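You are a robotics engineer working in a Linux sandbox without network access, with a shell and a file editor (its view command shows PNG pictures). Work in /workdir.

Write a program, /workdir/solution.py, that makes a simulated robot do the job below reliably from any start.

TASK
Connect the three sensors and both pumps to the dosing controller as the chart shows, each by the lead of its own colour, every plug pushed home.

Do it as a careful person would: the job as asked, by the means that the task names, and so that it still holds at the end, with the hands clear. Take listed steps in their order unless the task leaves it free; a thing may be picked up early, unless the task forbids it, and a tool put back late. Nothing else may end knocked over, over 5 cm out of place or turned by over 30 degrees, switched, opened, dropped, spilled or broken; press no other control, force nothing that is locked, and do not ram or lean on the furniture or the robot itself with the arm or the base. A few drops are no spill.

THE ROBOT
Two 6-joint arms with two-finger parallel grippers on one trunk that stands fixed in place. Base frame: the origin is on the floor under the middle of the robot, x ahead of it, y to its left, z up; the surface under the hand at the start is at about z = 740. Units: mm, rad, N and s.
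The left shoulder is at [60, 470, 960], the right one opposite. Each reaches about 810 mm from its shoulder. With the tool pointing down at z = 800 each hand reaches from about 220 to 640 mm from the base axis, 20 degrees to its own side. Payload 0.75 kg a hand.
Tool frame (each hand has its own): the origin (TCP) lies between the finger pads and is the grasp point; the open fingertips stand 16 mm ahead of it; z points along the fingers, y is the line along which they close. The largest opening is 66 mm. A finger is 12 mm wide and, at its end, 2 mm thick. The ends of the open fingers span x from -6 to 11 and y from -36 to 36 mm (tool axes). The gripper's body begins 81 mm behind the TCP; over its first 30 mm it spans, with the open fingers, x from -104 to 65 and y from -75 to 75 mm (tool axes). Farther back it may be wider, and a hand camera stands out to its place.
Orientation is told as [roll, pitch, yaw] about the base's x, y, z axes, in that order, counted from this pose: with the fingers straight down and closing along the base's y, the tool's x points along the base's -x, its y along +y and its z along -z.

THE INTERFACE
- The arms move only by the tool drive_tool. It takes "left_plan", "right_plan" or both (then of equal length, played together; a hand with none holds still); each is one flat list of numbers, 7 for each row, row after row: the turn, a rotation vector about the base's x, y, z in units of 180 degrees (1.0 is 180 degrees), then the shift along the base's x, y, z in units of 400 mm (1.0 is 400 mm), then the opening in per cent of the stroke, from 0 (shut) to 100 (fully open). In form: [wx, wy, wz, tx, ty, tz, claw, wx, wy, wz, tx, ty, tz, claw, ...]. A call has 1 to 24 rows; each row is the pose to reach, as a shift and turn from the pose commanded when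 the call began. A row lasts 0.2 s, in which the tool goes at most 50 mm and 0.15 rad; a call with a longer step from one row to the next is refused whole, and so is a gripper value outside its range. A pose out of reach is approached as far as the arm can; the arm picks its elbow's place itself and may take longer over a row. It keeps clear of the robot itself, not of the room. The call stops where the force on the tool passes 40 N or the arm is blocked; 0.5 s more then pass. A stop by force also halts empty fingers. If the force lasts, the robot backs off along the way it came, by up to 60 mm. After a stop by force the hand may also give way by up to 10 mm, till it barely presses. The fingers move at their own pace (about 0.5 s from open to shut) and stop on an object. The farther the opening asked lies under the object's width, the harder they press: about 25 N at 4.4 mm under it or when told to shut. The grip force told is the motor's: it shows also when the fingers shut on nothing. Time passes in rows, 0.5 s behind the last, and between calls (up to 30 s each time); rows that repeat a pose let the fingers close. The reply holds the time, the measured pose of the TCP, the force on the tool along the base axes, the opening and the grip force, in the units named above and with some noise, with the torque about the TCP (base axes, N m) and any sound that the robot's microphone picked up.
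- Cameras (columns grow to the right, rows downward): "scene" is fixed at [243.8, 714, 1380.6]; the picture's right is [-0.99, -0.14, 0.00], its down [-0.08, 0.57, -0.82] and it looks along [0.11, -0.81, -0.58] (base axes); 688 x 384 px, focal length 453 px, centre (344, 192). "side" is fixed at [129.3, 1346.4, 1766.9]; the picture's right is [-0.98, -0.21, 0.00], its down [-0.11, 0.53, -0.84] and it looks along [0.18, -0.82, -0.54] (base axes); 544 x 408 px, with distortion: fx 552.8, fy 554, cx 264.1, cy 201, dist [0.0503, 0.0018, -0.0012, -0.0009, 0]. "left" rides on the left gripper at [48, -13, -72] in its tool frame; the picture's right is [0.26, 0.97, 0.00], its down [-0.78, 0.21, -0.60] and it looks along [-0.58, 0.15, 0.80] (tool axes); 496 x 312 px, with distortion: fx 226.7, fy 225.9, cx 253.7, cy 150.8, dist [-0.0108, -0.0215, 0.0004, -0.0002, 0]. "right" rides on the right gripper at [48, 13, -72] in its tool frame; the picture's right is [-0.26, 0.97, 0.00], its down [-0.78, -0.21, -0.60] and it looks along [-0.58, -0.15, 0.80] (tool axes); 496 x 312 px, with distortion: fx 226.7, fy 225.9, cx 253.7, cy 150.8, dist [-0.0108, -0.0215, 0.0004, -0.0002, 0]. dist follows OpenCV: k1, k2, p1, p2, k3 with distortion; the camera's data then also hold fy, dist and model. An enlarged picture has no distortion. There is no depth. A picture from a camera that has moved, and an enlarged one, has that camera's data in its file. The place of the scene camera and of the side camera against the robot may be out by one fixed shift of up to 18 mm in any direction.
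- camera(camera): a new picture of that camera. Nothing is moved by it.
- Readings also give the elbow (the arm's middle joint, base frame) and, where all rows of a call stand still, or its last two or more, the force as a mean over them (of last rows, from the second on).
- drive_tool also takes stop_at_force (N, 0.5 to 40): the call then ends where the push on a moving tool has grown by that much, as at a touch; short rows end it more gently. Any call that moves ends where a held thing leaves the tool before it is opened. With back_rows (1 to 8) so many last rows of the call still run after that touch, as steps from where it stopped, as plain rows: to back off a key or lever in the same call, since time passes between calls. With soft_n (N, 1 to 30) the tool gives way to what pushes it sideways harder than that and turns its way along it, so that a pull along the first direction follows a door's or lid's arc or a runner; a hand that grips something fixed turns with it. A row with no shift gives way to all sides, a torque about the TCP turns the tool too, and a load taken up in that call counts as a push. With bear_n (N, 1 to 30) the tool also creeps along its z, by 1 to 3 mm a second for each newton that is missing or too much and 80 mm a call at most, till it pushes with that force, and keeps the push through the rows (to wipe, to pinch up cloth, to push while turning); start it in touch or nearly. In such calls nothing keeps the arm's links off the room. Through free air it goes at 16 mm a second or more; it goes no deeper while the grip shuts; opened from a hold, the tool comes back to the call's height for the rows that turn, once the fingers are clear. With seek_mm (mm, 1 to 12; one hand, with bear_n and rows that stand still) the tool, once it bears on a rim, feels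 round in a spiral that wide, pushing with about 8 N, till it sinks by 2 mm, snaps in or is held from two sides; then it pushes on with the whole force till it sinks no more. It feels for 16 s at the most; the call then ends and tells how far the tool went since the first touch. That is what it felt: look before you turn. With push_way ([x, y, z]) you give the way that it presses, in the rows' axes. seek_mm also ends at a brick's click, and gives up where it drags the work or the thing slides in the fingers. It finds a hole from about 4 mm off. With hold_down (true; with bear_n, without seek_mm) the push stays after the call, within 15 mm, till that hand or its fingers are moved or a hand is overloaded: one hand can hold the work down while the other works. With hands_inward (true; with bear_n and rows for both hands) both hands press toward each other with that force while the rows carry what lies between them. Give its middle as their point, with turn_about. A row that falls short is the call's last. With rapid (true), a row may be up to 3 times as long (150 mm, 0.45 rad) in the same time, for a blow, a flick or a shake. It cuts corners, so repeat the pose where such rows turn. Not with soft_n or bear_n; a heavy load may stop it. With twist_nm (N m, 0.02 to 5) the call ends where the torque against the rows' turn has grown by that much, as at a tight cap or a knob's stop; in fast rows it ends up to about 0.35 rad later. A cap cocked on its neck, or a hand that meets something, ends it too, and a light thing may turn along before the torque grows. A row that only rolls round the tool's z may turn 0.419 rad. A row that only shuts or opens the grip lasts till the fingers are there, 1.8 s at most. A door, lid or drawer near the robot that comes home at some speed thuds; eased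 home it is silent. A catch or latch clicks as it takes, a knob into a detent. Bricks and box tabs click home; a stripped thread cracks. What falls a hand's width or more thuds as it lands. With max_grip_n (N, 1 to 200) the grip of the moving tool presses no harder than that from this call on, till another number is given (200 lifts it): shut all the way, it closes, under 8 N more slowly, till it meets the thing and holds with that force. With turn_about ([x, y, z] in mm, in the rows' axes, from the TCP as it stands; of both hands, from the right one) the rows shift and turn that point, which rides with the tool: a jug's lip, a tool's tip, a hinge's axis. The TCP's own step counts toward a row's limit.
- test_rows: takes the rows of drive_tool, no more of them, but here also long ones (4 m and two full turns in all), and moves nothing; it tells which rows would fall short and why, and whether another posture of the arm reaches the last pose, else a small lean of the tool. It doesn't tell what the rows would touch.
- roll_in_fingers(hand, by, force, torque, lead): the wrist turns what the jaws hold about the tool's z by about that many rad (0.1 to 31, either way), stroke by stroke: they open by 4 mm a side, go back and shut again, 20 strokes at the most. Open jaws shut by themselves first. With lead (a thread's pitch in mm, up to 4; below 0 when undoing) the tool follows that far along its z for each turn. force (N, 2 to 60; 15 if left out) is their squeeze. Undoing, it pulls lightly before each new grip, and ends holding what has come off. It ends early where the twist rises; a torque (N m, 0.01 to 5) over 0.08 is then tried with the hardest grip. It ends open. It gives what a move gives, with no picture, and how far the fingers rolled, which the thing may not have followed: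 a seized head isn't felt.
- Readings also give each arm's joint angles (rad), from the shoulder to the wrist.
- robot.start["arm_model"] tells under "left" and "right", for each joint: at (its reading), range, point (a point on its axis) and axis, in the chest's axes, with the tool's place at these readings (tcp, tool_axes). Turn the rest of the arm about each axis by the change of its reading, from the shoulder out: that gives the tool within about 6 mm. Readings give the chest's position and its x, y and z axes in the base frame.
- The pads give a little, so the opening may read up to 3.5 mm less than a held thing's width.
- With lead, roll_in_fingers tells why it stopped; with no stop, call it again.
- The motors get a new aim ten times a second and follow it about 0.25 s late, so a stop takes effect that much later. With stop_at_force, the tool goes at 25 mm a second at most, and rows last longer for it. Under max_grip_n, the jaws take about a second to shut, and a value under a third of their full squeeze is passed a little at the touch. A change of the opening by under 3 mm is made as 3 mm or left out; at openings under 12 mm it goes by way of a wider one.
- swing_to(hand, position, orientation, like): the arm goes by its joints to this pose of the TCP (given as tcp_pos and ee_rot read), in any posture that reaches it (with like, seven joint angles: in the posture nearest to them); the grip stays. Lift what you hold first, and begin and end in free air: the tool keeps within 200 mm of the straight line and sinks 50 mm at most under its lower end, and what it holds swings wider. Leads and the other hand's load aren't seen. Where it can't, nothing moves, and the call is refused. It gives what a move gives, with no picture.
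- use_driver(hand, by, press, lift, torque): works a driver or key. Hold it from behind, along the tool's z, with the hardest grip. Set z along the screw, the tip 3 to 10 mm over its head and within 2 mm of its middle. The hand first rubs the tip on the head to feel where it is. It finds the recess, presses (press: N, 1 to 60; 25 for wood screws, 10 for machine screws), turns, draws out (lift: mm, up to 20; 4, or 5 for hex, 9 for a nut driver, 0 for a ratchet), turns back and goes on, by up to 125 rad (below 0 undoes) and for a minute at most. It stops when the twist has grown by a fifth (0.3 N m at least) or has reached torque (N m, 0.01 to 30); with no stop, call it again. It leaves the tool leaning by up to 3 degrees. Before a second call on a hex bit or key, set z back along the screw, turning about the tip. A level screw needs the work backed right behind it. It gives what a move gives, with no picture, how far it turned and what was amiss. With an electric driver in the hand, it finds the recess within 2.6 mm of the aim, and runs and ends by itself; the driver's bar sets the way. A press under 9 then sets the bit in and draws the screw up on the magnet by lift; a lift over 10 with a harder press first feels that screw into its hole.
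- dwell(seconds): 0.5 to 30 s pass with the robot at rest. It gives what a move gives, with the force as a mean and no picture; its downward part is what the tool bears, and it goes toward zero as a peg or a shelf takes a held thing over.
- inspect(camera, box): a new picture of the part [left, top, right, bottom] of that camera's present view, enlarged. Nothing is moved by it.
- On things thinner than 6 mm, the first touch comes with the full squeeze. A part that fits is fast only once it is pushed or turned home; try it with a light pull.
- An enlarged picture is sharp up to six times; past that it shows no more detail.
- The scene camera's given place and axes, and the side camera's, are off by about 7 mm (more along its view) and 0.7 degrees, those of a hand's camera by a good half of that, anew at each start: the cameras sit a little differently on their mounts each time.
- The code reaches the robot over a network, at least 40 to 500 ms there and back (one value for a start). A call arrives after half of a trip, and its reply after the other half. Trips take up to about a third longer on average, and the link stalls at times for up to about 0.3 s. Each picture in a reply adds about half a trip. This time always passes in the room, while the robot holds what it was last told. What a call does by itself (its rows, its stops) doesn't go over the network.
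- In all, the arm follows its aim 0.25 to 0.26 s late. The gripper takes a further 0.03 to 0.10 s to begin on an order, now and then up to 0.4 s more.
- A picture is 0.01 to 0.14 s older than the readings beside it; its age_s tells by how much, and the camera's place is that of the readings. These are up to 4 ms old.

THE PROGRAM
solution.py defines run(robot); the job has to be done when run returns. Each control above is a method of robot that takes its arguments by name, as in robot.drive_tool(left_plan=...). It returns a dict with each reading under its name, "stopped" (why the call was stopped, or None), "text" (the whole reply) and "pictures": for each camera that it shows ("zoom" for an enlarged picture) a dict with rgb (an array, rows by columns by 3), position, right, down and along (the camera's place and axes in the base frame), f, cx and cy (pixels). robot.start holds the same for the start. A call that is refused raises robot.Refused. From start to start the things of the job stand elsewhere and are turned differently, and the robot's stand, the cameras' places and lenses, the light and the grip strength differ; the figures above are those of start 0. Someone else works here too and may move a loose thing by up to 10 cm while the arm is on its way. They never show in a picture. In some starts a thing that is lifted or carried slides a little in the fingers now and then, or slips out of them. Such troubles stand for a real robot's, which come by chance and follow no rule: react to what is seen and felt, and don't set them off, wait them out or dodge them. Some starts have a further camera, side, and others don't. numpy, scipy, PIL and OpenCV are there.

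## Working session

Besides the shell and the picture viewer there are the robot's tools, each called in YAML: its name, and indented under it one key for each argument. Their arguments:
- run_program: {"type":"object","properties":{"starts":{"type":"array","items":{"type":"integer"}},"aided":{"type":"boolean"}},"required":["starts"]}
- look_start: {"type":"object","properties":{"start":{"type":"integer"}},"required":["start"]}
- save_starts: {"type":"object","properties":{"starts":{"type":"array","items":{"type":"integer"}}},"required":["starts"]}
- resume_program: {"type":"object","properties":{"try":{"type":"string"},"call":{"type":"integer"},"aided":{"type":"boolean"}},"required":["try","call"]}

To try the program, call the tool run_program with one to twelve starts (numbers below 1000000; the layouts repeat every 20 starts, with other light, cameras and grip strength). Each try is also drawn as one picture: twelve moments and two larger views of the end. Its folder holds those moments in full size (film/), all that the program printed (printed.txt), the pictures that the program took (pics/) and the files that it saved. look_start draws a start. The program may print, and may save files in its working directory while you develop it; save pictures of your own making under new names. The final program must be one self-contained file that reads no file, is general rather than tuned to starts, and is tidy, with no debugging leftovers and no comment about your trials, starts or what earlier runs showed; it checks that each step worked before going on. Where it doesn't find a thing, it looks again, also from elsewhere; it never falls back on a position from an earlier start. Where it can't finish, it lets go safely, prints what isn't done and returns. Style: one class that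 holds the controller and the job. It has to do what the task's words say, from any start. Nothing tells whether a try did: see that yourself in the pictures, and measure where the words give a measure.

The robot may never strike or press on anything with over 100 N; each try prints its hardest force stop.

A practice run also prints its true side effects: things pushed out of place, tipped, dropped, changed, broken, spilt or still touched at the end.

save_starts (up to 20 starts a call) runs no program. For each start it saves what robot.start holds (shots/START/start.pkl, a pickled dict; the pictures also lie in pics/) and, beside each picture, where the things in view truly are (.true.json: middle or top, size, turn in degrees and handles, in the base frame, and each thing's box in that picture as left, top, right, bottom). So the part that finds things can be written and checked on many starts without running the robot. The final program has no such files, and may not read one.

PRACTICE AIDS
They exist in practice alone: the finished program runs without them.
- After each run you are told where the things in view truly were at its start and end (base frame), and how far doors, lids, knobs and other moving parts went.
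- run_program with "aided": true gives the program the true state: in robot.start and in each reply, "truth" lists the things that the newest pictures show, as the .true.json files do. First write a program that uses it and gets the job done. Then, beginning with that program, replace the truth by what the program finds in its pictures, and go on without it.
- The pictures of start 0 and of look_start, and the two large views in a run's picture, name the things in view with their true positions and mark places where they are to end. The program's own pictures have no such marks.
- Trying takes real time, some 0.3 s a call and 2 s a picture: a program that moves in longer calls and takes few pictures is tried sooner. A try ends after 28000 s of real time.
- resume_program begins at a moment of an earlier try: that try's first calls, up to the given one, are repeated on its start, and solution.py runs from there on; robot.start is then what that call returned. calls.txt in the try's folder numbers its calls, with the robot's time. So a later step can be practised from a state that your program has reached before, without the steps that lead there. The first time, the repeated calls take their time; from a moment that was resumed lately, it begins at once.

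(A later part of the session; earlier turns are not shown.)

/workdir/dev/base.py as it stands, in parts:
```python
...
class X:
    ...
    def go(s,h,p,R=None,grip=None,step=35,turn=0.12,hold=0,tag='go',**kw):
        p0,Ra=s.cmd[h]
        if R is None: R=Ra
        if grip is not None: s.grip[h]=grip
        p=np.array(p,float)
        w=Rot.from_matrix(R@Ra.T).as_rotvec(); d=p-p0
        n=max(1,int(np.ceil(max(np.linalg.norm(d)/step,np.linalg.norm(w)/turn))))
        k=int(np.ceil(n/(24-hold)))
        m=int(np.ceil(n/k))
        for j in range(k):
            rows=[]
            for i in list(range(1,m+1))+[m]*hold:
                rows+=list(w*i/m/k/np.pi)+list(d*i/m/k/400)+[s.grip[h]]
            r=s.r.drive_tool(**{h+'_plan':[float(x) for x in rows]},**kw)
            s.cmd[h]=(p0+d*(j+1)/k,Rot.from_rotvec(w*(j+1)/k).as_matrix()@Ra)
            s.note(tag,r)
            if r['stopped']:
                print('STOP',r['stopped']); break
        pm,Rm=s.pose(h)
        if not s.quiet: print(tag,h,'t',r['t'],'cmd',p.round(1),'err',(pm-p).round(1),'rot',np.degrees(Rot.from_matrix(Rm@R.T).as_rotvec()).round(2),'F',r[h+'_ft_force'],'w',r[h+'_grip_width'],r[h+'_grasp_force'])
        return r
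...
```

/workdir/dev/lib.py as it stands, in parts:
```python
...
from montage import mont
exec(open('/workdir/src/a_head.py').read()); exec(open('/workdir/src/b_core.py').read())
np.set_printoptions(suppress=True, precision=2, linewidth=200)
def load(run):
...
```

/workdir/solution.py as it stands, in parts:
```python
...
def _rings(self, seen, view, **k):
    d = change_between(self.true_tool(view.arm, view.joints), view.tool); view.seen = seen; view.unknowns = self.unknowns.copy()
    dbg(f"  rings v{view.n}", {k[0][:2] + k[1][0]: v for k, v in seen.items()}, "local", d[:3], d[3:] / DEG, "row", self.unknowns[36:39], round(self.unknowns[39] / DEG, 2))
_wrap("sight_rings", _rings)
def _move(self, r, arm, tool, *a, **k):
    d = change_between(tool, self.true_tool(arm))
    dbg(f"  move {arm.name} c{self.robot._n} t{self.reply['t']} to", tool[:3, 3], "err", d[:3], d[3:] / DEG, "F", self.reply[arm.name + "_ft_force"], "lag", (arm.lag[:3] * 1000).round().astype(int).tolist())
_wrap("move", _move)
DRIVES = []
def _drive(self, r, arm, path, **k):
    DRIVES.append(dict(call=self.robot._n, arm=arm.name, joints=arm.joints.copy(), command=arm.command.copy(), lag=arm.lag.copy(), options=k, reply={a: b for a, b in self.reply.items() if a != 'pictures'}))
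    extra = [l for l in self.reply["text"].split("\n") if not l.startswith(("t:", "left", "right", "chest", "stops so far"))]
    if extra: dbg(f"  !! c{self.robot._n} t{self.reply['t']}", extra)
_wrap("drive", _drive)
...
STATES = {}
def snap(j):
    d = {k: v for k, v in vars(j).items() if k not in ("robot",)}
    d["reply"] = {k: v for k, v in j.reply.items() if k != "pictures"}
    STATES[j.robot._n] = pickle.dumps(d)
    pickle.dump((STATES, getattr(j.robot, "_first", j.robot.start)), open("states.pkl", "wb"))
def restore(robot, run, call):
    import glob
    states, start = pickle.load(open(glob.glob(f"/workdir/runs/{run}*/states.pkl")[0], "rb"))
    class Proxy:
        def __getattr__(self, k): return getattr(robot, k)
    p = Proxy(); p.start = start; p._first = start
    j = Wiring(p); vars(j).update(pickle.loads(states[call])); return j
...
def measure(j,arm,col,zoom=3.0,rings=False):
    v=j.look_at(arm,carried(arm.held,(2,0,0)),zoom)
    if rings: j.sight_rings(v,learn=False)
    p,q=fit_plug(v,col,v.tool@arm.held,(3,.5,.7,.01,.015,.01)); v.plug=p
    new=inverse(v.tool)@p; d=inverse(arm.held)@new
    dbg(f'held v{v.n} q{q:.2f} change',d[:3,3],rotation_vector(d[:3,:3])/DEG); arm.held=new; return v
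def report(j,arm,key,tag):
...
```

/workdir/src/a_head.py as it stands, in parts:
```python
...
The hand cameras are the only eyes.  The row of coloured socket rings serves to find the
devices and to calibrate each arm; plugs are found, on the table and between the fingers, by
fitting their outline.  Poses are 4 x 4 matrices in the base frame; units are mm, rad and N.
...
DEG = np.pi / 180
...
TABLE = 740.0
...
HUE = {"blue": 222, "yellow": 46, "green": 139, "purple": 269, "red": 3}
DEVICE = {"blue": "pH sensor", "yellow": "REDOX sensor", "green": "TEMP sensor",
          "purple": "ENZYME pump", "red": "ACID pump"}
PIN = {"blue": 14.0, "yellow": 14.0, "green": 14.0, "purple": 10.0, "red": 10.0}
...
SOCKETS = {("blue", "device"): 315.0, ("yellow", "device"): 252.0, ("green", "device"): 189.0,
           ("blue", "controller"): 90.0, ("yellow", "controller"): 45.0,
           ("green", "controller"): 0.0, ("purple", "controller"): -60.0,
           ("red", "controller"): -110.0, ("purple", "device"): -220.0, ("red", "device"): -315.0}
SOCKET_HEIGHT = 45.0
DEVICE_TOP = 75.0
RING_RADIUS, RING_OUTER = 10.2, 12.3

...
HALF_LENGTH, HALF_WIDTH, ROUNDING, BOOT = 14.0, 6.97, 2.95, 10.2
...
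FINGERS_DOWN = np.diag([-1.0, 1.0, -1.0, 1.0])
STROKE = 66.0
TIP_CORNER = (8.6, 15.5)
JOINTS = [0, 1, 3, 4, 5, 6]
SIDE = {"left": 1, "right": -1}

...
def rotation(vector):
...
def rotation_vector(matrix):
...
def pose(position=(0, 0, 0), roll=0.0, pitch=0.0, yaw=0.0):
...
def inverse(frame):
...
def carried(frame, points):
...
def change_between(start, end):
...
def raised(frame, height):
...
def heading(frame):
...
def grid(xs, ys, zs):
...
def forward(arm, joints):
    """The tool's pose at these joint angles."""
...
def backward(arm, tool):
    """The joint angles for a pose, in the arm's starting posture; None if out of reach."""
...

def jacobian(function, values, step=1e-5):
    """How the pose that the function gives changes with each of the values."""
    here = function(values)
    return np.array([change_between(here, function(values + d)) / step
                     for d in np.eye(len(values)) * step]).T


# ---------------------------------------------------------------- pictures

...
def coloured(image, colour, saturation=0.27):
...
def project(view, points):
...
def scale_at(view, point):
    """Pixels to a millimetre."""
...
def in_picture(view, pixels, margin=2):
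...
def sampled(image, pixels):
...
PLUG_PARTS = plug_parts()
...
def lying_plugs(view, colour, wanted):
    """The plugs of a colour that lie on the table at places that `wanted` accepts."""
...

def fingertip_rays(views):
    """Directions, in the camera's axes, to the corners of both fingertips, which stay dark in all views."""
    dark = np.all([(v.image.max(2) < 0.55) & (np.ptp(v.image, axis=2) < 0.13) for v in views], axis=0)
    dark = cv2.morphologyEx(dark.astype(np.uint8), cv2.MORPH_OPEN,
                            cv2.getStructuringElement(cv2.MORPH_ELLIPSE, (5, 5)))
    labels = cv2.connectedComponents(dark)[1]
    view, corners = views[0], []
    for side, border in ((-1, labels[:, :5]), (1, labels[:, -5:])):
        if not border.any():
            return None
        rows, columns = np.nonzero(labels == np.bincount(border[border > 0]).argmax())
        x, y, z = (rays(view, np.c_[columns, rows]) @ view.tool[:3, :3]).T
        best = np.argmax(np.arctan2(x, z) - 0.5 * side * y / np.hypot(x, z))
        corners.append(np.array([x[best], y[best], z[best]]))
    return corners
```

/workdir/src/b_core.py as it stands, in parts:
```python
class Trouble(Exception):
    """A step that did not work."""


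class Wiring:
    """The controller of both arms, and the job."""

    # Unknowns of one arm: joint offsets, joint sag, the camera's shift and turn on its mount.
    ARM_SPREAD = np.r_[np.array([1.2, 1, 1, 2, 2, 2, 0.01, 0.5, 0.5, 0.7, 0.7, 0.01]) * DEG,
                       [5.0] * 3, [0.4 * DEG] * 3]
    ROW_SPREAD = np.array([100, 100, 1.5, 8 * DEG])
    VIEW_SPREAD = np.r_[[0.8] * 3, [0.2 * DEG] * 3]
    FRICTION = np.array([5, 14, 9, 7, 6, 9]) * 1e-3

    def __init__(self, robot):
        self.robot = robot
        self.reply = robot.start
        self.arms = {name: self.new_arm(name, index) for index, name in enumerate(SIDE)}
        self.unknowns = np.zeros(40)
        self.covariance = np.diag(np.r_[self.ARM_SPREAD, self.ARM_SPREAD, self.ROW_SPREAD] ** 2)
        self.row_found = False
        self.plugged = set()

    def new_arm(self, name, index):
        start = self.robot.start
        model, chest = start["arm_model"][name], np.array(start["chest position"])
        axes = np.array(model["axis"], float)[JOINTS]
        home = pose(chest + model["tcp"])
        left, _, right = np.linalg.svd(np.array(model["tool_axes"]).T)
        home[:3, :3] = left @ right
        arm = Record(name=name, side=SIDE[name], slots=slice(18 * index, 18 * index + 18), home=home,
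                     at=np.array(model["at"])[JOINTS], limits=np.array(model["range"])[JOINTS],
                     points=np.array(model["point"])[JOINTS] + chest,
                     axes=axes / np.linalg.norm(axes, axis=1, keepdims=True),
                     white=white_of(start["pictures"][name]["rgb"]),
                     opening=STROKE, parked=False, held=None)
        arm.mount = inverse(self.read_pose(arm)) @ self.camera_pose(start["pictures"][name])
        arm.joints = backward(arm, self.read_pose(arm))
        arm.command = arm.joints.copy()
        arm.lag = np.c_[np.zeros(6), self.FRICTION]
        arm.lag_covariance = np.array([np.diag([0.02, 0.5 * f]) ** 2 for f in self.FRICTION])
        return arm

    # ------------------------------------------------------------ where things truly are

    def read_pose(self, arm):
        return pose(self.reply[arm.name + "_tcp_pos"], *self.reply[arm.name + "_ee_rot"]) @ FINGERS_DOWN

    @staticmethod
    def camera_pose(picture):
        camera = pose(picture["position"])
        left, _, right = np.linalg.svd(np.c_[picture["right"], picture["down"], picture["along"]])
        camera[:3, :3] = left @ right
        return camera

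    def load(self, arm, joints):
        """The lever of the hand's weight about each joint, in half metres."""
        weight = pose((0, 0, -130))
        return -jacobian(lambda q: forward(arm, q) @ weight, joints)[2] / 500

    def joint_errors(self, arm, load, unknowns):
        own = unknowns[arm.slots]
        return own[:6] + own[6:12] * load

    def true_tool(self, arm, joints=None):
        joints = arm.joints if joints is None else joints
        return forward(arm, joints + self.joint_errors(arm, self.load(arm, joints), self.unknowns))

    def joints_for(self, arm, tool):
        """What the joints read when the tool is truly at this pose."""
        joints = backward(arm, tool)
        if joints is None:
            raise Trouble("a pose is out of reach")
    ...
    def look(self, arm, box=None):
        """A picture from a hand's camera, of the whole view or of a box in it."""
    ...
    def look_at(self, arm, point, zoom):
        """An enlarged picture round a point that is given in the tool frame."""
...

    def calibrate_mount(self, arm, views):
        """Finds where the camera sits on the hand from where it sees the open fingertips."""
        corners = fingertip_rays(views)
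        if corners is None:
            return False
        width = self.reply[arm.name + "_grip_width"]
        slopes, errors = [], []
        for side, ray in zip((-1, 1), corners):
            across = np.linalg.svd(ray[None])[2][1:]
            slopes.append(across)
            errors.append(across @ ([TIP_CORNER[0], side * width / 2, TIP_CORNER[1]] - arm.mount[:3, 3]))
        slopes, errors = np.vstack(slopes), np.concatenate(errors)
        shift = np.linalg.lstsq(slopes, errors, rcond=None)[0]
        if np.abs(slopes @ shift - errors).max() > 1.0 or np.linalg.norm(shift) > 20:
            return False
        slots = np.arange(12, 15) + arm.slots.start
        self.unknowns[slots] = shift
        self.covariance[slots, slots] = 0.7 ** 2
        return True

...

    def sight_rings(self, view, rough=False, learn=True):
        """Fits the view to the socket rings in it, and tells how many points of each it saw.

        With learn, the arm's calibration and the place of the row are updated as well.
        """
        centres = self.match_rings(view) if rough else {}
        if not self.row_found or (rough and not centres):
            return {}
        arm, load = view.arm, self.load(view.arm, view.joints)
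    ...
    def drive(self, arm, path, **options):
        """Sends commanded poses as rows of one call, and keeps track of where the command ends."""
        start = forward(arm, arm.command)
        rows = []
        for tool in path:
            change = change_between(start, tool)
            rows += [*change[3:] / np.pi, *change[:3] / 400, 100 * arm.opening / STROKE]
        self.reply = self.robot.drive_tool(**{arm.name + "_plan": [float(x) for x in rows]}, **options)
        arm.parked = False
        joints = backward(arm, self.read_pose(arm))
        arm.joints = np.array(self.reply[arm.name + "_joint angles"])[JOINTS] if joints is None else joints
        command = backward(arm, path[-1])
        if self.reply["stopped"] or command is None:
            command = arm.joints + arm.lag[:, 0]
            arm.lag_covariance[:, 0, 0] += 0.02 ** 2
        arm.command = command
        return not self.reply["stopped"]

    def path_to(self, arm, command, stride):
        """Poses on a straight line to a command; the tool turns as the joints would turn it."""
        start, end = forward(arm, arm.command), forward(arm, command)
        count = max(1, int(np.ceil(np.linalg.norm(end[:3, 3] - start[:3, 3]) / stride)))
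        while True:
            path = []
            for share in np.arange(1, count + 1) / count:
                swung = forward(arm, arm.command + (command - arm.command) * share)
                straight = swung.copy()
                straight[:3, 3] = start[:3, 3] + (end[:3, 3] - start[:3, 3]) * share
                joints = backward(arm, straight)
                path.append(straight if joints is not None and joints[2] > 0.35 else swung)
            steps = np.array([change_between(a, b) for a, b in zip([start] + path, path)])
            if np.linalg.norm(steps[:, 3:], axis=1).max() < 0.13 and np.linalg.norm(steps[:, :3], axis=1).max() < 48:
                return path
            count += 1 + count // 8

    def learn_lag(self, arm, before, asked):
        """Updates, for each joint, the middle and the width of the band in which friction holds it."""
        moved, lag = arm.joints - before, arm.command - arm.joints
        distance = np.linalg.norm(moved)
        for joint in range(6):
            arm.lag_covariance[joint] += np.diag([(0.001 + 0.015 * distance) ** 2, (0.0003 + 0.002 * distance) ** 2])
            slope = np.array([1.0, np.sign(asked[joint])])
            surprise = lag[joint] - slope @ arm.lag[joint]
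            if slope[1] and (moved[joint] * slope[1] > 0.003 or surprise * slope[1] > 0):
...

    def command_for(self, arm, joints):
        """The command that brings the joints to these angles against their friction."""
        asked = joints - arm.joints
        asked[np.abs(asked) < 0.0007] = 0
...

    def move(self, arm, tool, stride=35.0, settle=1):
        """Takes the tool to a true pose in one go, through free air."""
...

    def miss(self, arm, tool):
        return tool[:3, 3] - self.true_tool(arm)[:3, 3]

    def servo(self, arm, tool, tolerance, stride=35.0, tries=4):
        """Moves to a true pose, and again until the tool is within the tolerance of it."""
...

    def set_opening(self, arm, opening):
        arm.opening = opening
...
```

View /workdir/dev/m.png

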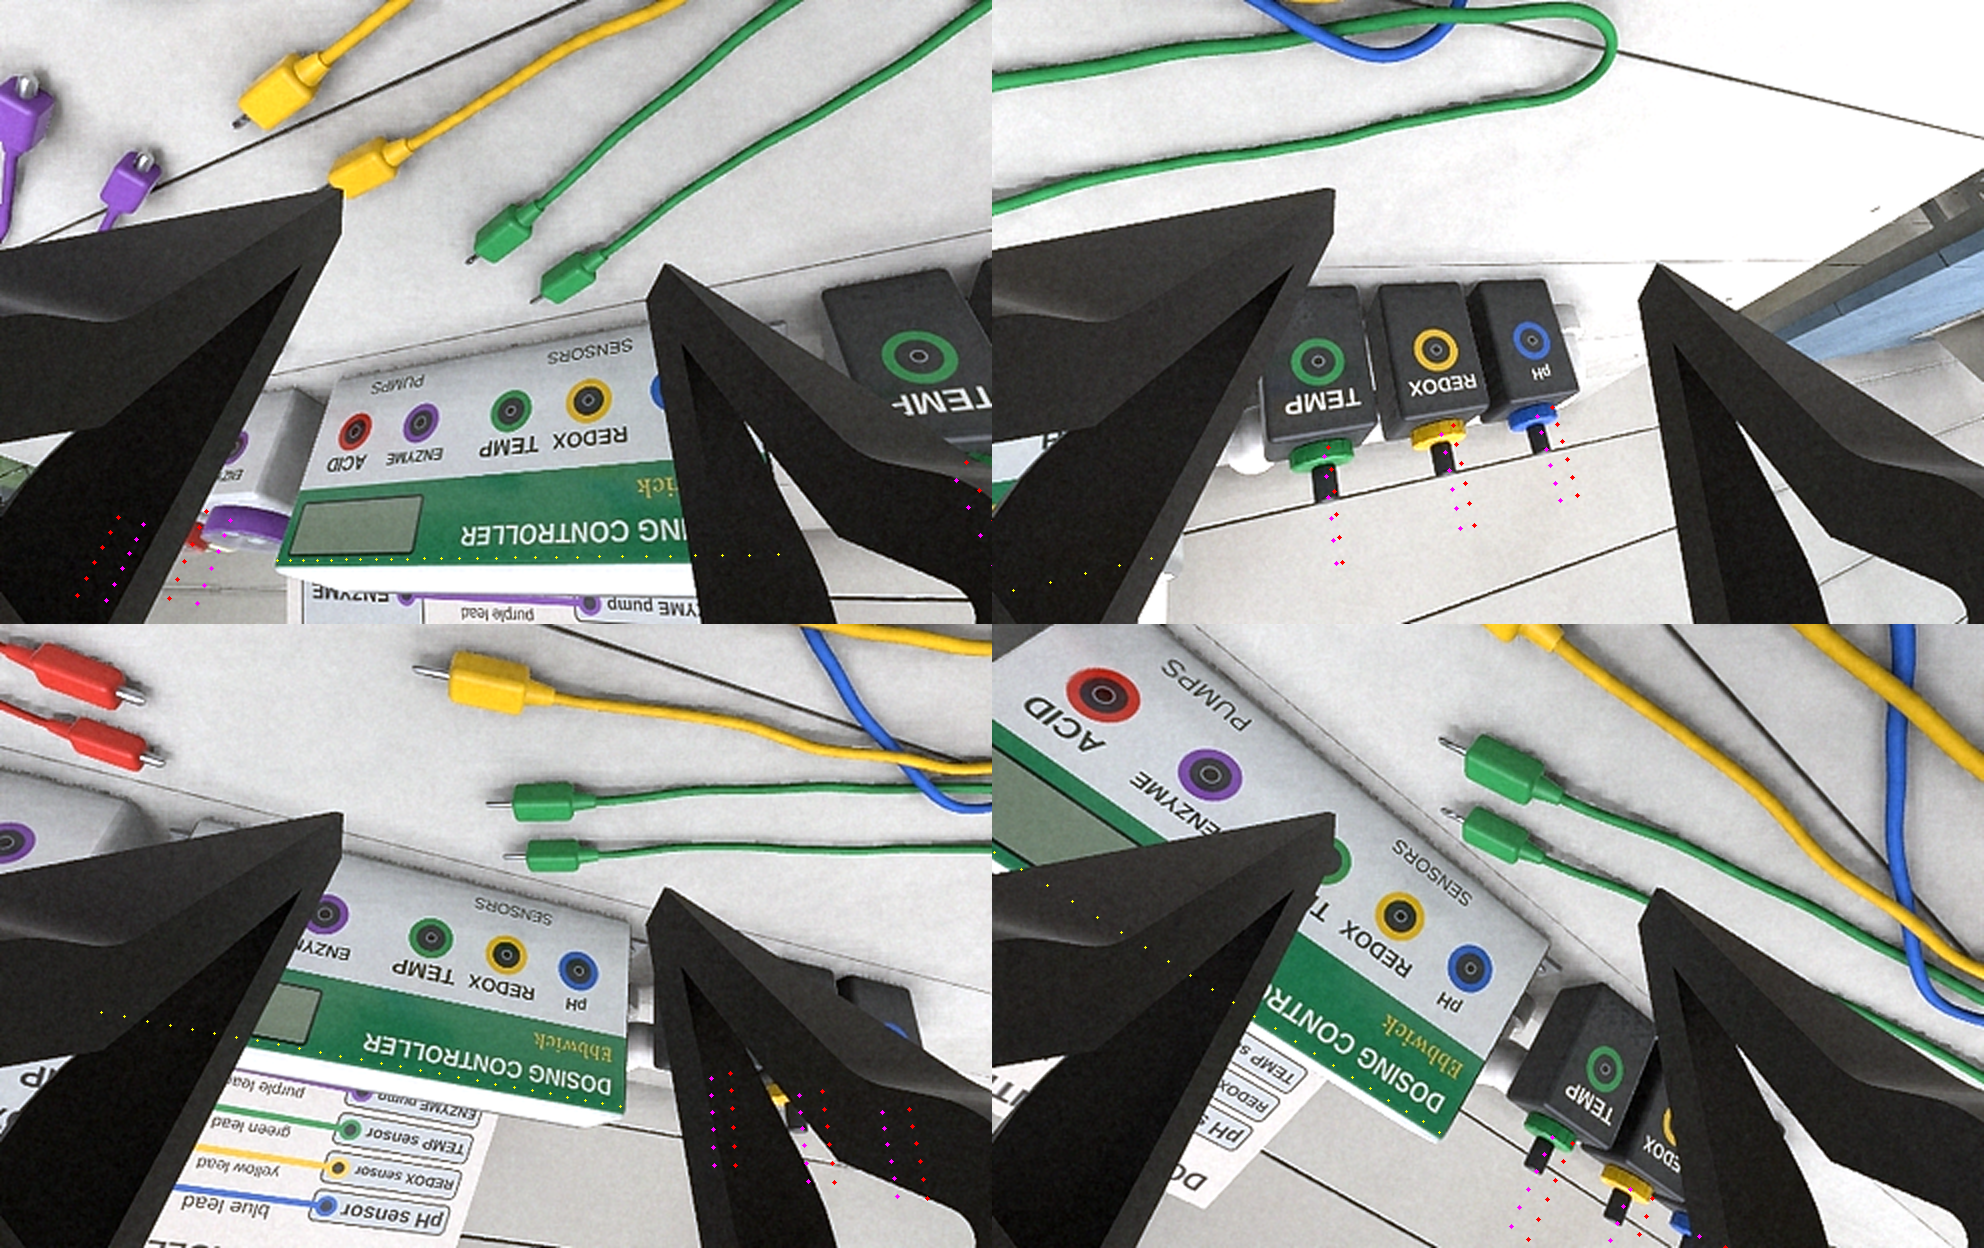

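```bash
cd /workdir; python3 - <<'EOF'
s=open('src/a_head.py').read()
s=s.replace("DEVICE_TOP = 75.0\n","DEVICE_TOP, ROW_HALF_LENGTH = 80.0, 375.0\nCHART_BEHIND, CHART_TOP = 100.0, 230.0\n")
s=s.replace('''def jacobian(''','''def hand(position=(0, 0, 0), lean=0.0, tilt=0.0, yaw=0.0):
    """A tool pose with the fingers down, tilted forward, leant sideways and turned (degrees)."""
    return pose(position, roll=lean * DEG, yaw=yaw * DEG) @ pose(pitch=-tilt * DEG) @ FINGERS_DOWN


def grip_on_plug(lean, tilt, shift):
    """The tool's pose in a lying plug's frame, with the fingertips just over the table."""
    sine, cosine = np.sin(tilt * DEG), np.cos(tilt * DEG)
    height = 16 * cosine + max(8.6 * sine, -4 * sine) + (11 * abs(np.sin(lean * DEG)) - 6) / np.cos(lean * DEG)
    return pose(roll=lean * DEG) @ hand((shift - 1.5 + 2.5 * cosine - 10 * sine, 0, height), tilt=tilt)


def hand_points(opening):
    """Points on the surface of the hand, each with the distance that it has to keep from things."""
    fingers = [(x, side * (opening / 2 + np.interp(z, (-81, -45, 15), (35, 28, 2))), z, np.interp(z, (-45, 0), (4, 0)))
               for z in (15, 5, -5, -15, -30, -45, -60) for side in (1, -1)
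               for x in (-5 - 0.15 * (15 - z), 9 + 0.15 * (15 - z))]
    body = np.vstack([grid((-35, 0, 35), np.linspace(-75, 75, 11), (-81, -105)),
                      grid(np.linspace(-104, -48, 5), (-25, 0, 25), (-81, -105, -130)),
                      grid((40, 65), (-28, 0, 28), (-62, -90)),
                      grid((-40, 40), (-40, 40), (-130, -165, -200))])
    return np.vstack([fingers, np.c_[body, np.full(len(body), 5.0)]])


def jacobian(''')
s=s.replace('''def fingertip_rays(''','''def cords_in(view):
    """A mask of all that has the colour of a lead."""
    return np.any([coloured(view.image, colour, 0.35) for colour in HUE], axis=0).astype(np.float32)


def room_beside(view, cords, plug):
    """Where the fingers fit best beside a lying plug: (how crowded, shift along it, opening)."""
    own = np.zeros(cords.shape, np.uint8)
    for part in PLUG_PARTS:
        cv2.fillConvexPoly(own, cv2.convexHull(project(view, carried(plug, part)).round().astype(np.int32)), 1)
    own = cv2.dilate(own, np.ones((3, 3)), iterations=int(1 + 0.5 * scale_at(view, plug[:3, 3])))
    sides = np.arange(7.5, 24, 1.5)
    points = grid(np.arange(-18, 19, 1.5), np.r_[-sides, sides], (-4,))
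    taken = sampled(cords * (1 - own), project(view, carried(plug, points))[None])[0]
    choices = []
    for shift, opening in itertools.product((0, -3, -6, 3), (28, 24, 21)):
        swept = (np.clip((9 - np.abs(points[:, 0] - shift)) / 3, 0, 1)
                 * np.clip((opening / 2 + 6 - np.abs(points[:, 1])) / 3, 0, 1))
        choices.append((taken @ swept / 25 + abs(shift) / 30 + (28 - opening) / 50, shift, opening))
    return min(choices)


def fingertip_rays(''')
open('src/a_head.py','w').write(s)
s=open('src/b_core.py').read()
s=s.replace('''class Trouble(Exception):
    """A step that did not work."""


''','').replace('Trouble','RuntimeError')
s=s.replace("    FRICTION = np.array([5, 14, 9, 7, 6, 9]) * 1e-3\n","    # The joints: half the band in which friction holds them, and their stiffness (N mm / rad).\n    FRICTION = np.array([5, 14, 9, 7, 6, 9]) * 1e-3\n    STIFFNESS = np.array([270, 450, 410, 80, 140, 36]) * 1e3\n")
s=s.replace("        self.plugged = set()\n","        self.plugged = {}\n        self.loose = []\n        self.failures = []\n        self.table_views = []\n")
a=s.index('    def path_to('); b=s.index('    def learn_lag(')
s=s[:a]+'''    @staticmethod
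    def path_between(arm, first, last, stride):
        """Poses on a straight line between two postures; the tool turns as the joints would turn it."""
        start, end = forward(arm, first), forward(arm, last)
        count = max(1, int(np.ceil(np.linalg.norm(end[:3, 3] - start[:3, 3]) / stride)))
        while True:
            shares = np.arange(1, count + 1)[:, None] / count
            path = [forward(arm, joints) for joints in first + (last - first) * shares]
            for tool, position in zip(path, start[:3, 3] + (end[:3, 3] - start[:3, 3]) * shares):
                wrist = position - tool[:3, 2] * WRIST - arm.points[1]
                tool[:3, 3] = position - wrist * max(0, 1 - FULL_STRETCH / np.linalg.norm(wrist))
            steps = np.array([change_between(a, b) for a, b in zip([start] + path, path)])
            if np.linalg.norm(steps[:, 3:], axis=1).max() < 0.13 and np.linalg.norm(steps[:, :3], axis=1).max() < 48:
                return path
            count += 1 + count // 8

'''+s[b:]
a=s.index('    def move('); b=s.index('    def miss(')
s=s[:a]+'''    def move(self, arm, tool, stride=35.0, via=()):
        """Takes the tool to a true pose in one go, through free air."""
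        before = arm.joints
        postures = [before] + [self.joints_for(arm, waypoint) for waypoint in via]
        command, asked = self.command_for(arm, self.joints_for(arm, tool), postures[-1])
        commands = [arm.command] + [joints + arm.lag[:, 0] for joints in postures[1:]] + [command]
        path = [row for first, last in zip(commands, commands[1:])
                for row in self.path_between(arm, first, last, stride)]
        path.append(path[-1])
        for first in range(0, len(path), 21):
            if not self.drive(arm, path[first:first + 21]):
                raise RuntimeError("the arm was stopped: " + str(self.reply["stopped"]))
        if not via:
            self.learn_lag(arm, before, asked)

'''+s[b:]
s=s.replace('''    def command_for(self, arm, joints):
        """The command that brings the joints to these angles against their friction."""
        asked = joints - arm.joints''','''    def command_for(self, arm, joints, start):
        """The command that brings the joints to these angles against their friction."""
        asked = joints - start''')
open('src/b_core.py','w').write(s)
s=open('src/a_head.py').read()
s=s.replace("TIP_CORNER = (8.6, 15.5)\n","TIP_CORNER = (8.6, 15.5)\nWRIST, FULL_STRETCH = 200.0, 603.0\n")
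open('src/a_head.py','w').write(s)
EOF
cat > src/c_job.py <<'EOF'

    def travel(self, arm, tool, stride=35.0):
        """Goes to a pose, by way of higher poses if the straight way is too near to things."""
        if not arm.working:
            self.take_over(arm)
        start, points = self.true_tool(arm), self.outline(arm, arm.opening)
        enough = min(15, self.clearance(start, points) - 2, self.clearance(tool, points) - 2)
        routes = []
        for lift in (0, 30, 60, 100, 140):
            via = [self.stepped_back(arm, end, min(start[2, 3], tool[2, 3]) + lift) for end in (start, tool)] if lift else []
            postures = [arm.joints] + [backward(arm, waypoint) for waypoint in via + [tool]]
            if any(joints is None for joints in postures):
                continue
            gap = min(self.clearance(row, points) for first, last in zip(postures, postures[1:])
                      for row in self.path_between(arm, first, last, 20))
            routes.append((gap, -lift, via))
            if gap >= enough:
                break
        if not routes or max(routes)[0] < enough - 8:
            raise RuntimeError("there is no clear way to a pose")
        self.move(arm, tool, stride, max(routes)[2])

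    def stepped_back(self, arm, tool, height):
        """The pose raised to at least this height, drawn back from the devices and kept in reach."""
        lift = max(0, height - tool[2, 3])
        tool = pose(lift * (Z - 0.3 * self.row()[:3, 0])) @ tool
        wrist = carried(tool, -Z * WRIST) - arm.points[1]
        return pose(-wrist * max(0, 1 - (FULL_STRETCH - 12) / np.linalg.norm(wrist))) @ tool

    def park(self, arm):
        if arm.working:
            self.travel(arm, hand((250, 380 * arm.side, 1000), yaw=-25 * arm.side))
            arm.working = False

    def take_over(self, arm):
        for other in self.arms.values():
            if other is not arm:
                self.park(other)
        arm.working = True

    # ------------------------------------------------------------ judging poses

    def outline(self, arm, opening):
        """The hand's points, with those of the plug that it holds."""
        if arm.held is None:
            return hand_points(opening)
        plug = carried(arm.held, np.outer((-24, 0, 14, 28), X))
        return np.vstack([hand_points(2 * HALF_WIDTH), np.c_[plug, (4, 8, 8, 3)]])

    def clearance(self, tool, points):
        """How far the hand keeps from the devices, the chart, the plugged plugs and the table."""
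        if not self.row_found:
            return np.inf
        x, y, z = carried(inverse(self.row()) @ tool, points[:, :3]).T
        gaps = [np.max([-x, z - DEVICE_TOP, np.abs(y) - ROW_HALF_LENGTH], axis=0),
                np.maximum(CHART_BEHIND - x, z - CHART_TOP),
                z + SOCKET_HEIGHT + 12 * (points[:, 2] > -20)]
        gaps += [np.linalg.norm([np.minimum(x + 45, 0), y - SOCKETS[key], z], axis=0) - 9 for key in self.plugged]
        return np.min(gaps - points[:, 3])

    def strain(self, arm, tool, points=None):
        """How awkward a pose is for the arm and how tight for the hand; infinite if it is not to be had."""
        stretch = np.linalg.norm(carried(tool, -Z * WRIST) - arm.points[1])
        joints = backward(arm, tool) if stretch < FULL_STRETCH - 12 else None
        if joints is None or joints[4] < 0.2 or np.any((joints - 0.12 < arm.limits[:, 0]) | (joints + 0.12 > arm.limits[:, 1])):
            return np.inf
        gap = np.inf if points is None else self.clearance(tool, points)
        if gap < 1:
            return np.inf
        return np.sum(np.maximum(0, [(stretch - 520) / 35, (0.5 - joints[4]) / 0.2, (10 - gap) / 6]) ** 2)

    def aimed(self, arm, point, distance, lean, tilt, yaw):
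        """The pose from which the camera sees a point clear of the fingers."""
        tool = hand(lean=lean, tilt=tilt, yaw=yaw)
        sight = arm.mount[:3, 3] + distance * np.array([-0.33, 0.08 * arm.side, 0.94])
        return pose(point - carried(tool, sight)) @ tool

    def seated(self, socket, colour, roll, depth):
        """The pose of a plug whose tip is this deep in a socket."""
        return socket @ pose(X * (depth - HALF_LENGTH - PIN[colour]), roll=roll * DEG)

    def best_roll(self, arm, key, held):
        """The easiest roll about the socket's axis for putting a held plug in: (cost, roll)."""
        socket, points, choices = self.socket(key), hand_points(30), []
        for roll in range(-40, 41, 10):
            home, before = (self.seated(socket, key[0], roll, depth) @ inverse(held) for depth in (PIN[key[0]], -30))
            choices.append((self.strain(arm, home, points) + self.strain(arm, raised(before, 20)) / 4 + (roll / 25) ** 2, roll))
        return min(choices)

    # ------------------------------------------------------------ finding the devices

    def calibrate(self, arm):
        """Finds the camera's place on the hand, the row of sockets, and the errors of the arm."""
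        views = []
        for x, y, z in ((300, 200, 920), (280, 100, 940), (260, 300, 900), (320, 160, 980), (240, 180, 900)):
            self.travel(arm, hand((x, y * arm.side, z)))
            views.append(self.look_at(arm, (8, 0, 15), 2.0))
            if len(views) > 1 and self.calibrate_mount(arm, views):
                break
        for x, y, yaw in ((540, 60, -10), (480, -40, -30), (580, 200, 0), (460, 140, -20), (620, 20, -20)):
            if self.row_found:
                break
            self.travel(arm, self.aimed(arm, (x, y * arm.side, TABLE + SOCKET_HEIGHT), 320, 0, 30, yaw * arm.side))
            self.sight_rings(self.look_at(arm, (20, 0, 15), 1.2), rough=True)
        if not self.row_found:
            raise RuntimeError("the sockets were not found")
        sightings = 0
        for y, distance, lean, tilt, yaw in ((70, 230, 0, 32, -25), (240, 200, 15, 30, 15), (120, 190, -20, 22, -5),
                                             (40, 200, 10, 35, -45), (250, 250, 0, 25, -15), (180, 260, 0, 35, 0)):
            tool = self.aimed(arm, carried(self.row(), Y * y * arm.side), distance, lean * arm.side, tilt,
                              yaw * arm.side + heading(self.row()) / DEG)
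            if sightings < 4 and self.strain(arm, tool, hand_points(STROKE)) < np.inf:
                self.travel(arm, tool)
                sightings += bool(self.sight_rings(self.look_at(arm, (20, 0, 15), 1.2), rough=True))

    # ------------------------------------------------------------ finding the plugs

    def open_sockets(self, colour):
        return [key for key in SOCKETS if key[0] == colour and key not in self.plugged]

    @staticmethod
    def in_clear_view(view, points):
        """Whether points lie well within the picture, and clear of the fingers."""
        x, _, z = ((points - view.camera[:3, 3]) @ view.tool[:3, :3]).T
        return in_picture(view, project(view, points), 12) & (-x < 0.5 * z)

    def note_plugs(self, view):
        """Brings the list of loose plugs up to date with a view of the table."""
        cords, eye = cords_in(view), view.camera[:3, 3]
        for colour in HUE:
            seated = [carried(self.socket(key), -X * 16) for key in self.plugged if key[0] == colour]

            def wanted(place):
                x, y, _ = carried(inverse(self.row()), place)
                sight = (place - eye) / np.linalg.norm(place - eye)
                return ((x < -4 or abs(y) > ROW_HALF_LENGTH) and np.linalg.norm(place - eye) < 480
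                        and all(np.linalg.norm(np.cross(sight, plug - eye)) > 18 for plug in seated))

            count = len(self.open_sockets(colour))
            found = lying_plugs(view, colour, wanted) if count else []
            for plug in found:
                plug.fresh = bool(self.in_clear_view(view, plug.pose[:3, 3]))
                plug.crowding, plug.shift, plug.opening = room_beside(view, cords, plug.pose)
            kept = [plug for plug in self.loose if plug.colour == colour
                    and not self.in_clear_view(view, plug.pose[:3, 3])]
            for plug in found:
                twins = [old for old in kept if np.linalg.norm(old.pose[:3, 3] - plug.pose[:3, 3]) < 15]
                if plug.fresh or not any(old.fresh for old in twins):
                    kept = [old for old in kept if not any(old is twin for twin in twins)] + [plug]
            kept.sort(key=lambda plug: -plug.quality - 0.15 * plug.fresh)
            self.loose = [plug for plug in self.loose if plug.colour != colour] + kept[:count]
        view.cords = cords
        self.table_views = [view] + self.table_views[:7]

    def overlook(self, place, yaw, distance, arms):
        """Looks down on a place on the table from the easiest pose that is turned about this way."""
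        choices = []
        for arm, turn, tilt in itertools.product(arms, range(-180, 180, 20), (-10, 5, 20)):
            tool = self.aimed(arm, place, distance, 0, tilt, yaw / DEG + turn)
            cost = self.strain(arm, tool, hand_points(STROKE)) + (turn / 90) ** 2 + (tilt + 10) / 30 + (not arm.working)
            choices.append((cost, arm, tool))
        cost, arm, tool = min(choices, key=lambda choice: choice[0])
        if cost < np.inf:
            self.travel(arm, tool)
            self.note_plugs(self.look(arm))

    def search(self, colours, thorough):
        """Looks over the table until the plugs of these colours, or at least one of them, are known."""
        missing = sum(len(self.open_sockets(colour)) for colour in colours)
        side = 1 if sum(SOCKETS[colour, "device"] for colour in colours) > 0 else -1
        x, y, _ = self.row()[:3, 3]
        places = [(x - 170, y + along * side, -90 * side) for along in (50, 170, -60, 290)]
        if thorough:
            places += [(x - back, y + along * side, 0) for back in (80, 200, 320) for along in (100, 330, -130)]
            places += [(x - 170, y + along * side, -90 * side) for along in (420, -200, -340)]
        for x, y, yaw in places:
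            if sum(plug.colour in colours for plug in self.loose) >= (1 if thorough else missing):
                return
            self.overlook(np.array([x, y, TABLE]), yaw * DEG, 290, self.arms.values())

    # ------------------------------------------------------------ choosing what to do next

    def socket_for(self, plug):
        """A free socket for a plug; of two plugs, each gets the one that leaves the lead uncrossed."""
        keys = sorted(self.open_sockets(plug.colour), key=SOCKETS.get)
        others = [other for other in self.loose if other.colour == plug.colour and other is not plug]
        if len(keys) == 1 or not others:
            return max(keys, key=lambda key: key[1] == "device")
        left = plug.pose[:3, 1] + others[0].pose[:3, 1]
        return keys[int(left @ (plug.pose[:3, 3] - others[0].pose[:3, 3]) > 0)]

    def plan_for(self, plug):
        """The best hand and grip for a plug; a grip that can't put it in may still serve to move it."""
        key, flat = self.socket_for(plug), pose(plug.pose[:3, 3], yaw=heading(plug.pose))
        points = hand_points(plug.opening)
        best = Record(cost=np.inf)
        for arm, tilt in itertools.product(self.arms.values(), (22, 12, 32, 2, -12)):
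            grips = [(self.strain(arm, flat @ grip_on_plug(lean, tilt, plug.shift), points) + (lean / 12) ** 2, lean)
                     for lean in (0, 8, -8, 16, -16, 24, -24, 32, -32)]
            cost, lean = min(grips)
            cost += min(((tilt - 22) / 12) ** 2, 3) + 0.5 * (not arm.working)
            if cost < best.cost:
                cost += min(10, self.best_roll(arm, key, inverse(grip_on_plug(0, tilt, plug.shift)))[0])
            if cost < best.cost:
                best = Record(cost=cost, plug=plug, key=key, arm=arm, lean=lean, tilt=tilt)
        return best

    def choose(self):
        """The next plug: one that lies clear, near the devices, and hasn't given trouble."""
        def cost(plan):
            if plan.cost == np.inf:
                return np.inf
            plug = plan.plug
            distance = -carried(inverse(self.row()), plug.pose[:3, 3])[0]
            return (0.25 * plan.cost + 4 * plug.crowding + 4 * (1 - plug.quality) + distance / 50
                    + 3 * self.failures.count(plug.colour) + 2 * (not plan.arm.working) - 0.5 * plug.fresh)

        for _ in range(12):
            if not self.loose:
                self.search([colour for colour in HUE if self.open_sockets(colour)], thorough=True)
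            plan = min(map(self.plan_for, self.loose), key=cost, default=Record(cost=np.inf))
            if plan.cost == np.inf:
                self.loose = []
                raise RuntimeError("no plug was found that can be gripped")
            if plan.plug.fresh:
                return plan
            self.overlook(plan.plug.pose[:3, 3], heading(plan.plug.pose), 220, [plan.arm])
        raise RuntimeError("the plugs could not be seen clearly")

    # ------------------------------------------------------------ picking a plug up

    def close_look(self, arm, plug):
        """The plug as it is seen from just above it."""
        view = self.look_at(arm, carried(inverse(self.true_tool(arm)), plug.pose[:3, 3]), 1.8)
        found = lying_plugs(view, plug.colour, lambda place: np.linalg.norm(place - plug.pose[:3, 3]) < 25)
        found = [seen for seen in found if seen.pose[:3, 0] @ plug.pose[:3, 0] > 0.9]
        if not found:
            plug.fresh = False
            raise RuntimeError("the plug is no longer where it was")
        seen = min(found, key=lambda seen: np.linalg.norm(seen.pose[:3, 3] - plug.pose[:3, 3]))
        plug.pose = seen.pose
        plug.crowding, plug.shift, plug.opening = room_beside(view, cords_in(view), seen.pose)

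    def pick(self, plan):
        arm, plug = plan.arm, plan.plug

        def above(height):
            flat = pose(plug.pose[:3, 3], yaw=heading(plug.pose))
            flat[2, 3] = max(flat[2, 3] - 0.5, TABLE + 5.5)
            return flat @ pose(rotation(X * plan.lean * DEG) @ Z * height) @ grip_on_plug(plan.lean, plan.tilt, plug.shift)

        arm.opening = 34
        self.travel(arm, above(48))
        self.close_look(arm, plug)
        arm.opening = plug.opening
        self.move(arm, above(30))
        self.servo(arm, above(16), 2.5, tries=3)
        self.unsettle()
        self.move(arm, above(7), 6)
        self.servo(arm, above(0), 2.0, 6, tries=2)
        if np.linalg.norm(self.miss(arm, above(0))) > 7:
            raise RuntimeError("something is in the way of the fingers")
        width = self.set_opening(arm, 0)
        if not 11 < width < 14.8:
            raise RuntimeError(f"the fingers hold {width} mm, not a plug")
        arm.held = inverse(grip_on_plug(0, plan.tilt, plug.shift))
        self.loose = [other for other in self.loose if other is not plug]
        self.move(arm, self.stepped_back(arm, above(25), above(25)[2, 3] + 45), 12, via=[above(25)])
        self.measure_held(arm, plug.colour, self.look_at(arm, arm.held[:3, 3], 3.0))

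    def unsettle(self):
        """Marks all loose plugs as possibly moved."""
        for plug in self.loose:
            plug.fresh = False

    def measure_held(self, arm, colour, view):
        """Finds how the plug sits between the fingers, where it may have slid and turned."""
        if self.reply[arm.name + "_grip_width"] < 11:
            raise RuntimeError("the plug has slipped out")
        guess, spread = view.tool @ arm.held, (4, 1.5, 4, 0.03, 0.15, 0.03)
        plug, quality = fit_plug(view, colour, guess, spread)
        for x, z, pitch in grid((0, -6, 6), (0, -4), (0, -0.25, 0.25, -0.5, 0.5))[1:]:
            if quality > 0.75:
                break
            plug, quality = max((plug, quality), fit_plug(view, colour, guess @ pose((x, 0, z), pitch=pitch), spread),
                                key=lambda fit: fit[1])
        if quality < 0.5:
            raise RuntimeError("the plug can't be made out between the fingers")
        arm.held = inverse(view.tool) @ plug

    # ------------------------------------------------------------ putting a plug in

    def sight_socket(self, arm, key):
        """Looks at the held plug and its socket together; gives the socket's pose as the arm knows it."""
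        view = self.look_at(arm, carried(arm.held, X * 4), 2.7)
        seen = self.sight_rings(view, learn=False)
        self.measure_held(arm, key[0], view)
        return self.true_tool(arm, view.joints) @ inverse(view.tool) @ self.socket(key), key in seen

    def tip_in(self, arm, socket, colour):
        return carried(inverse(socket) @ self.true_tool(arm) @ arm.held, X * (HALF_LENGTH + PIN[colour]))

    def holding(self, arm, socket, colour, roll, tip):
        """The tool's pose that puts the tip of the held plug at this place in a socket's frame."""
        return self.seated(socket @ pose(tip), colour, roll, 0) @ inverse(arm.held)

    def press(self, arm, tool, colour, force):
        """Goes toward a pose and presses along the pin; each joint is led ahead by what it will yield."""
        command, _ = self.command_for(arm, self.joints_for(arm, tool), arm.joints)
        tip = arm.held @ pose(X * (HALF_LENGTH + PIN[colour]))
        levers = jacobian(lambda joints: forward(arm, joints) @ tip, arm.joints)[:3]
        command += levers.T @ (tool @ tip)[:3, 0] * force / self.STIFFNESS
        path = self.path_between(arm, arm.command, command, 2.0)[-12:]
        going = self.drive(arm, path + path[-1:])
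        return going, "snap" in self.reply["text"] or "click" in self.reply["text"]

    def push_home(self, arm, socket, colour, roll, aim):
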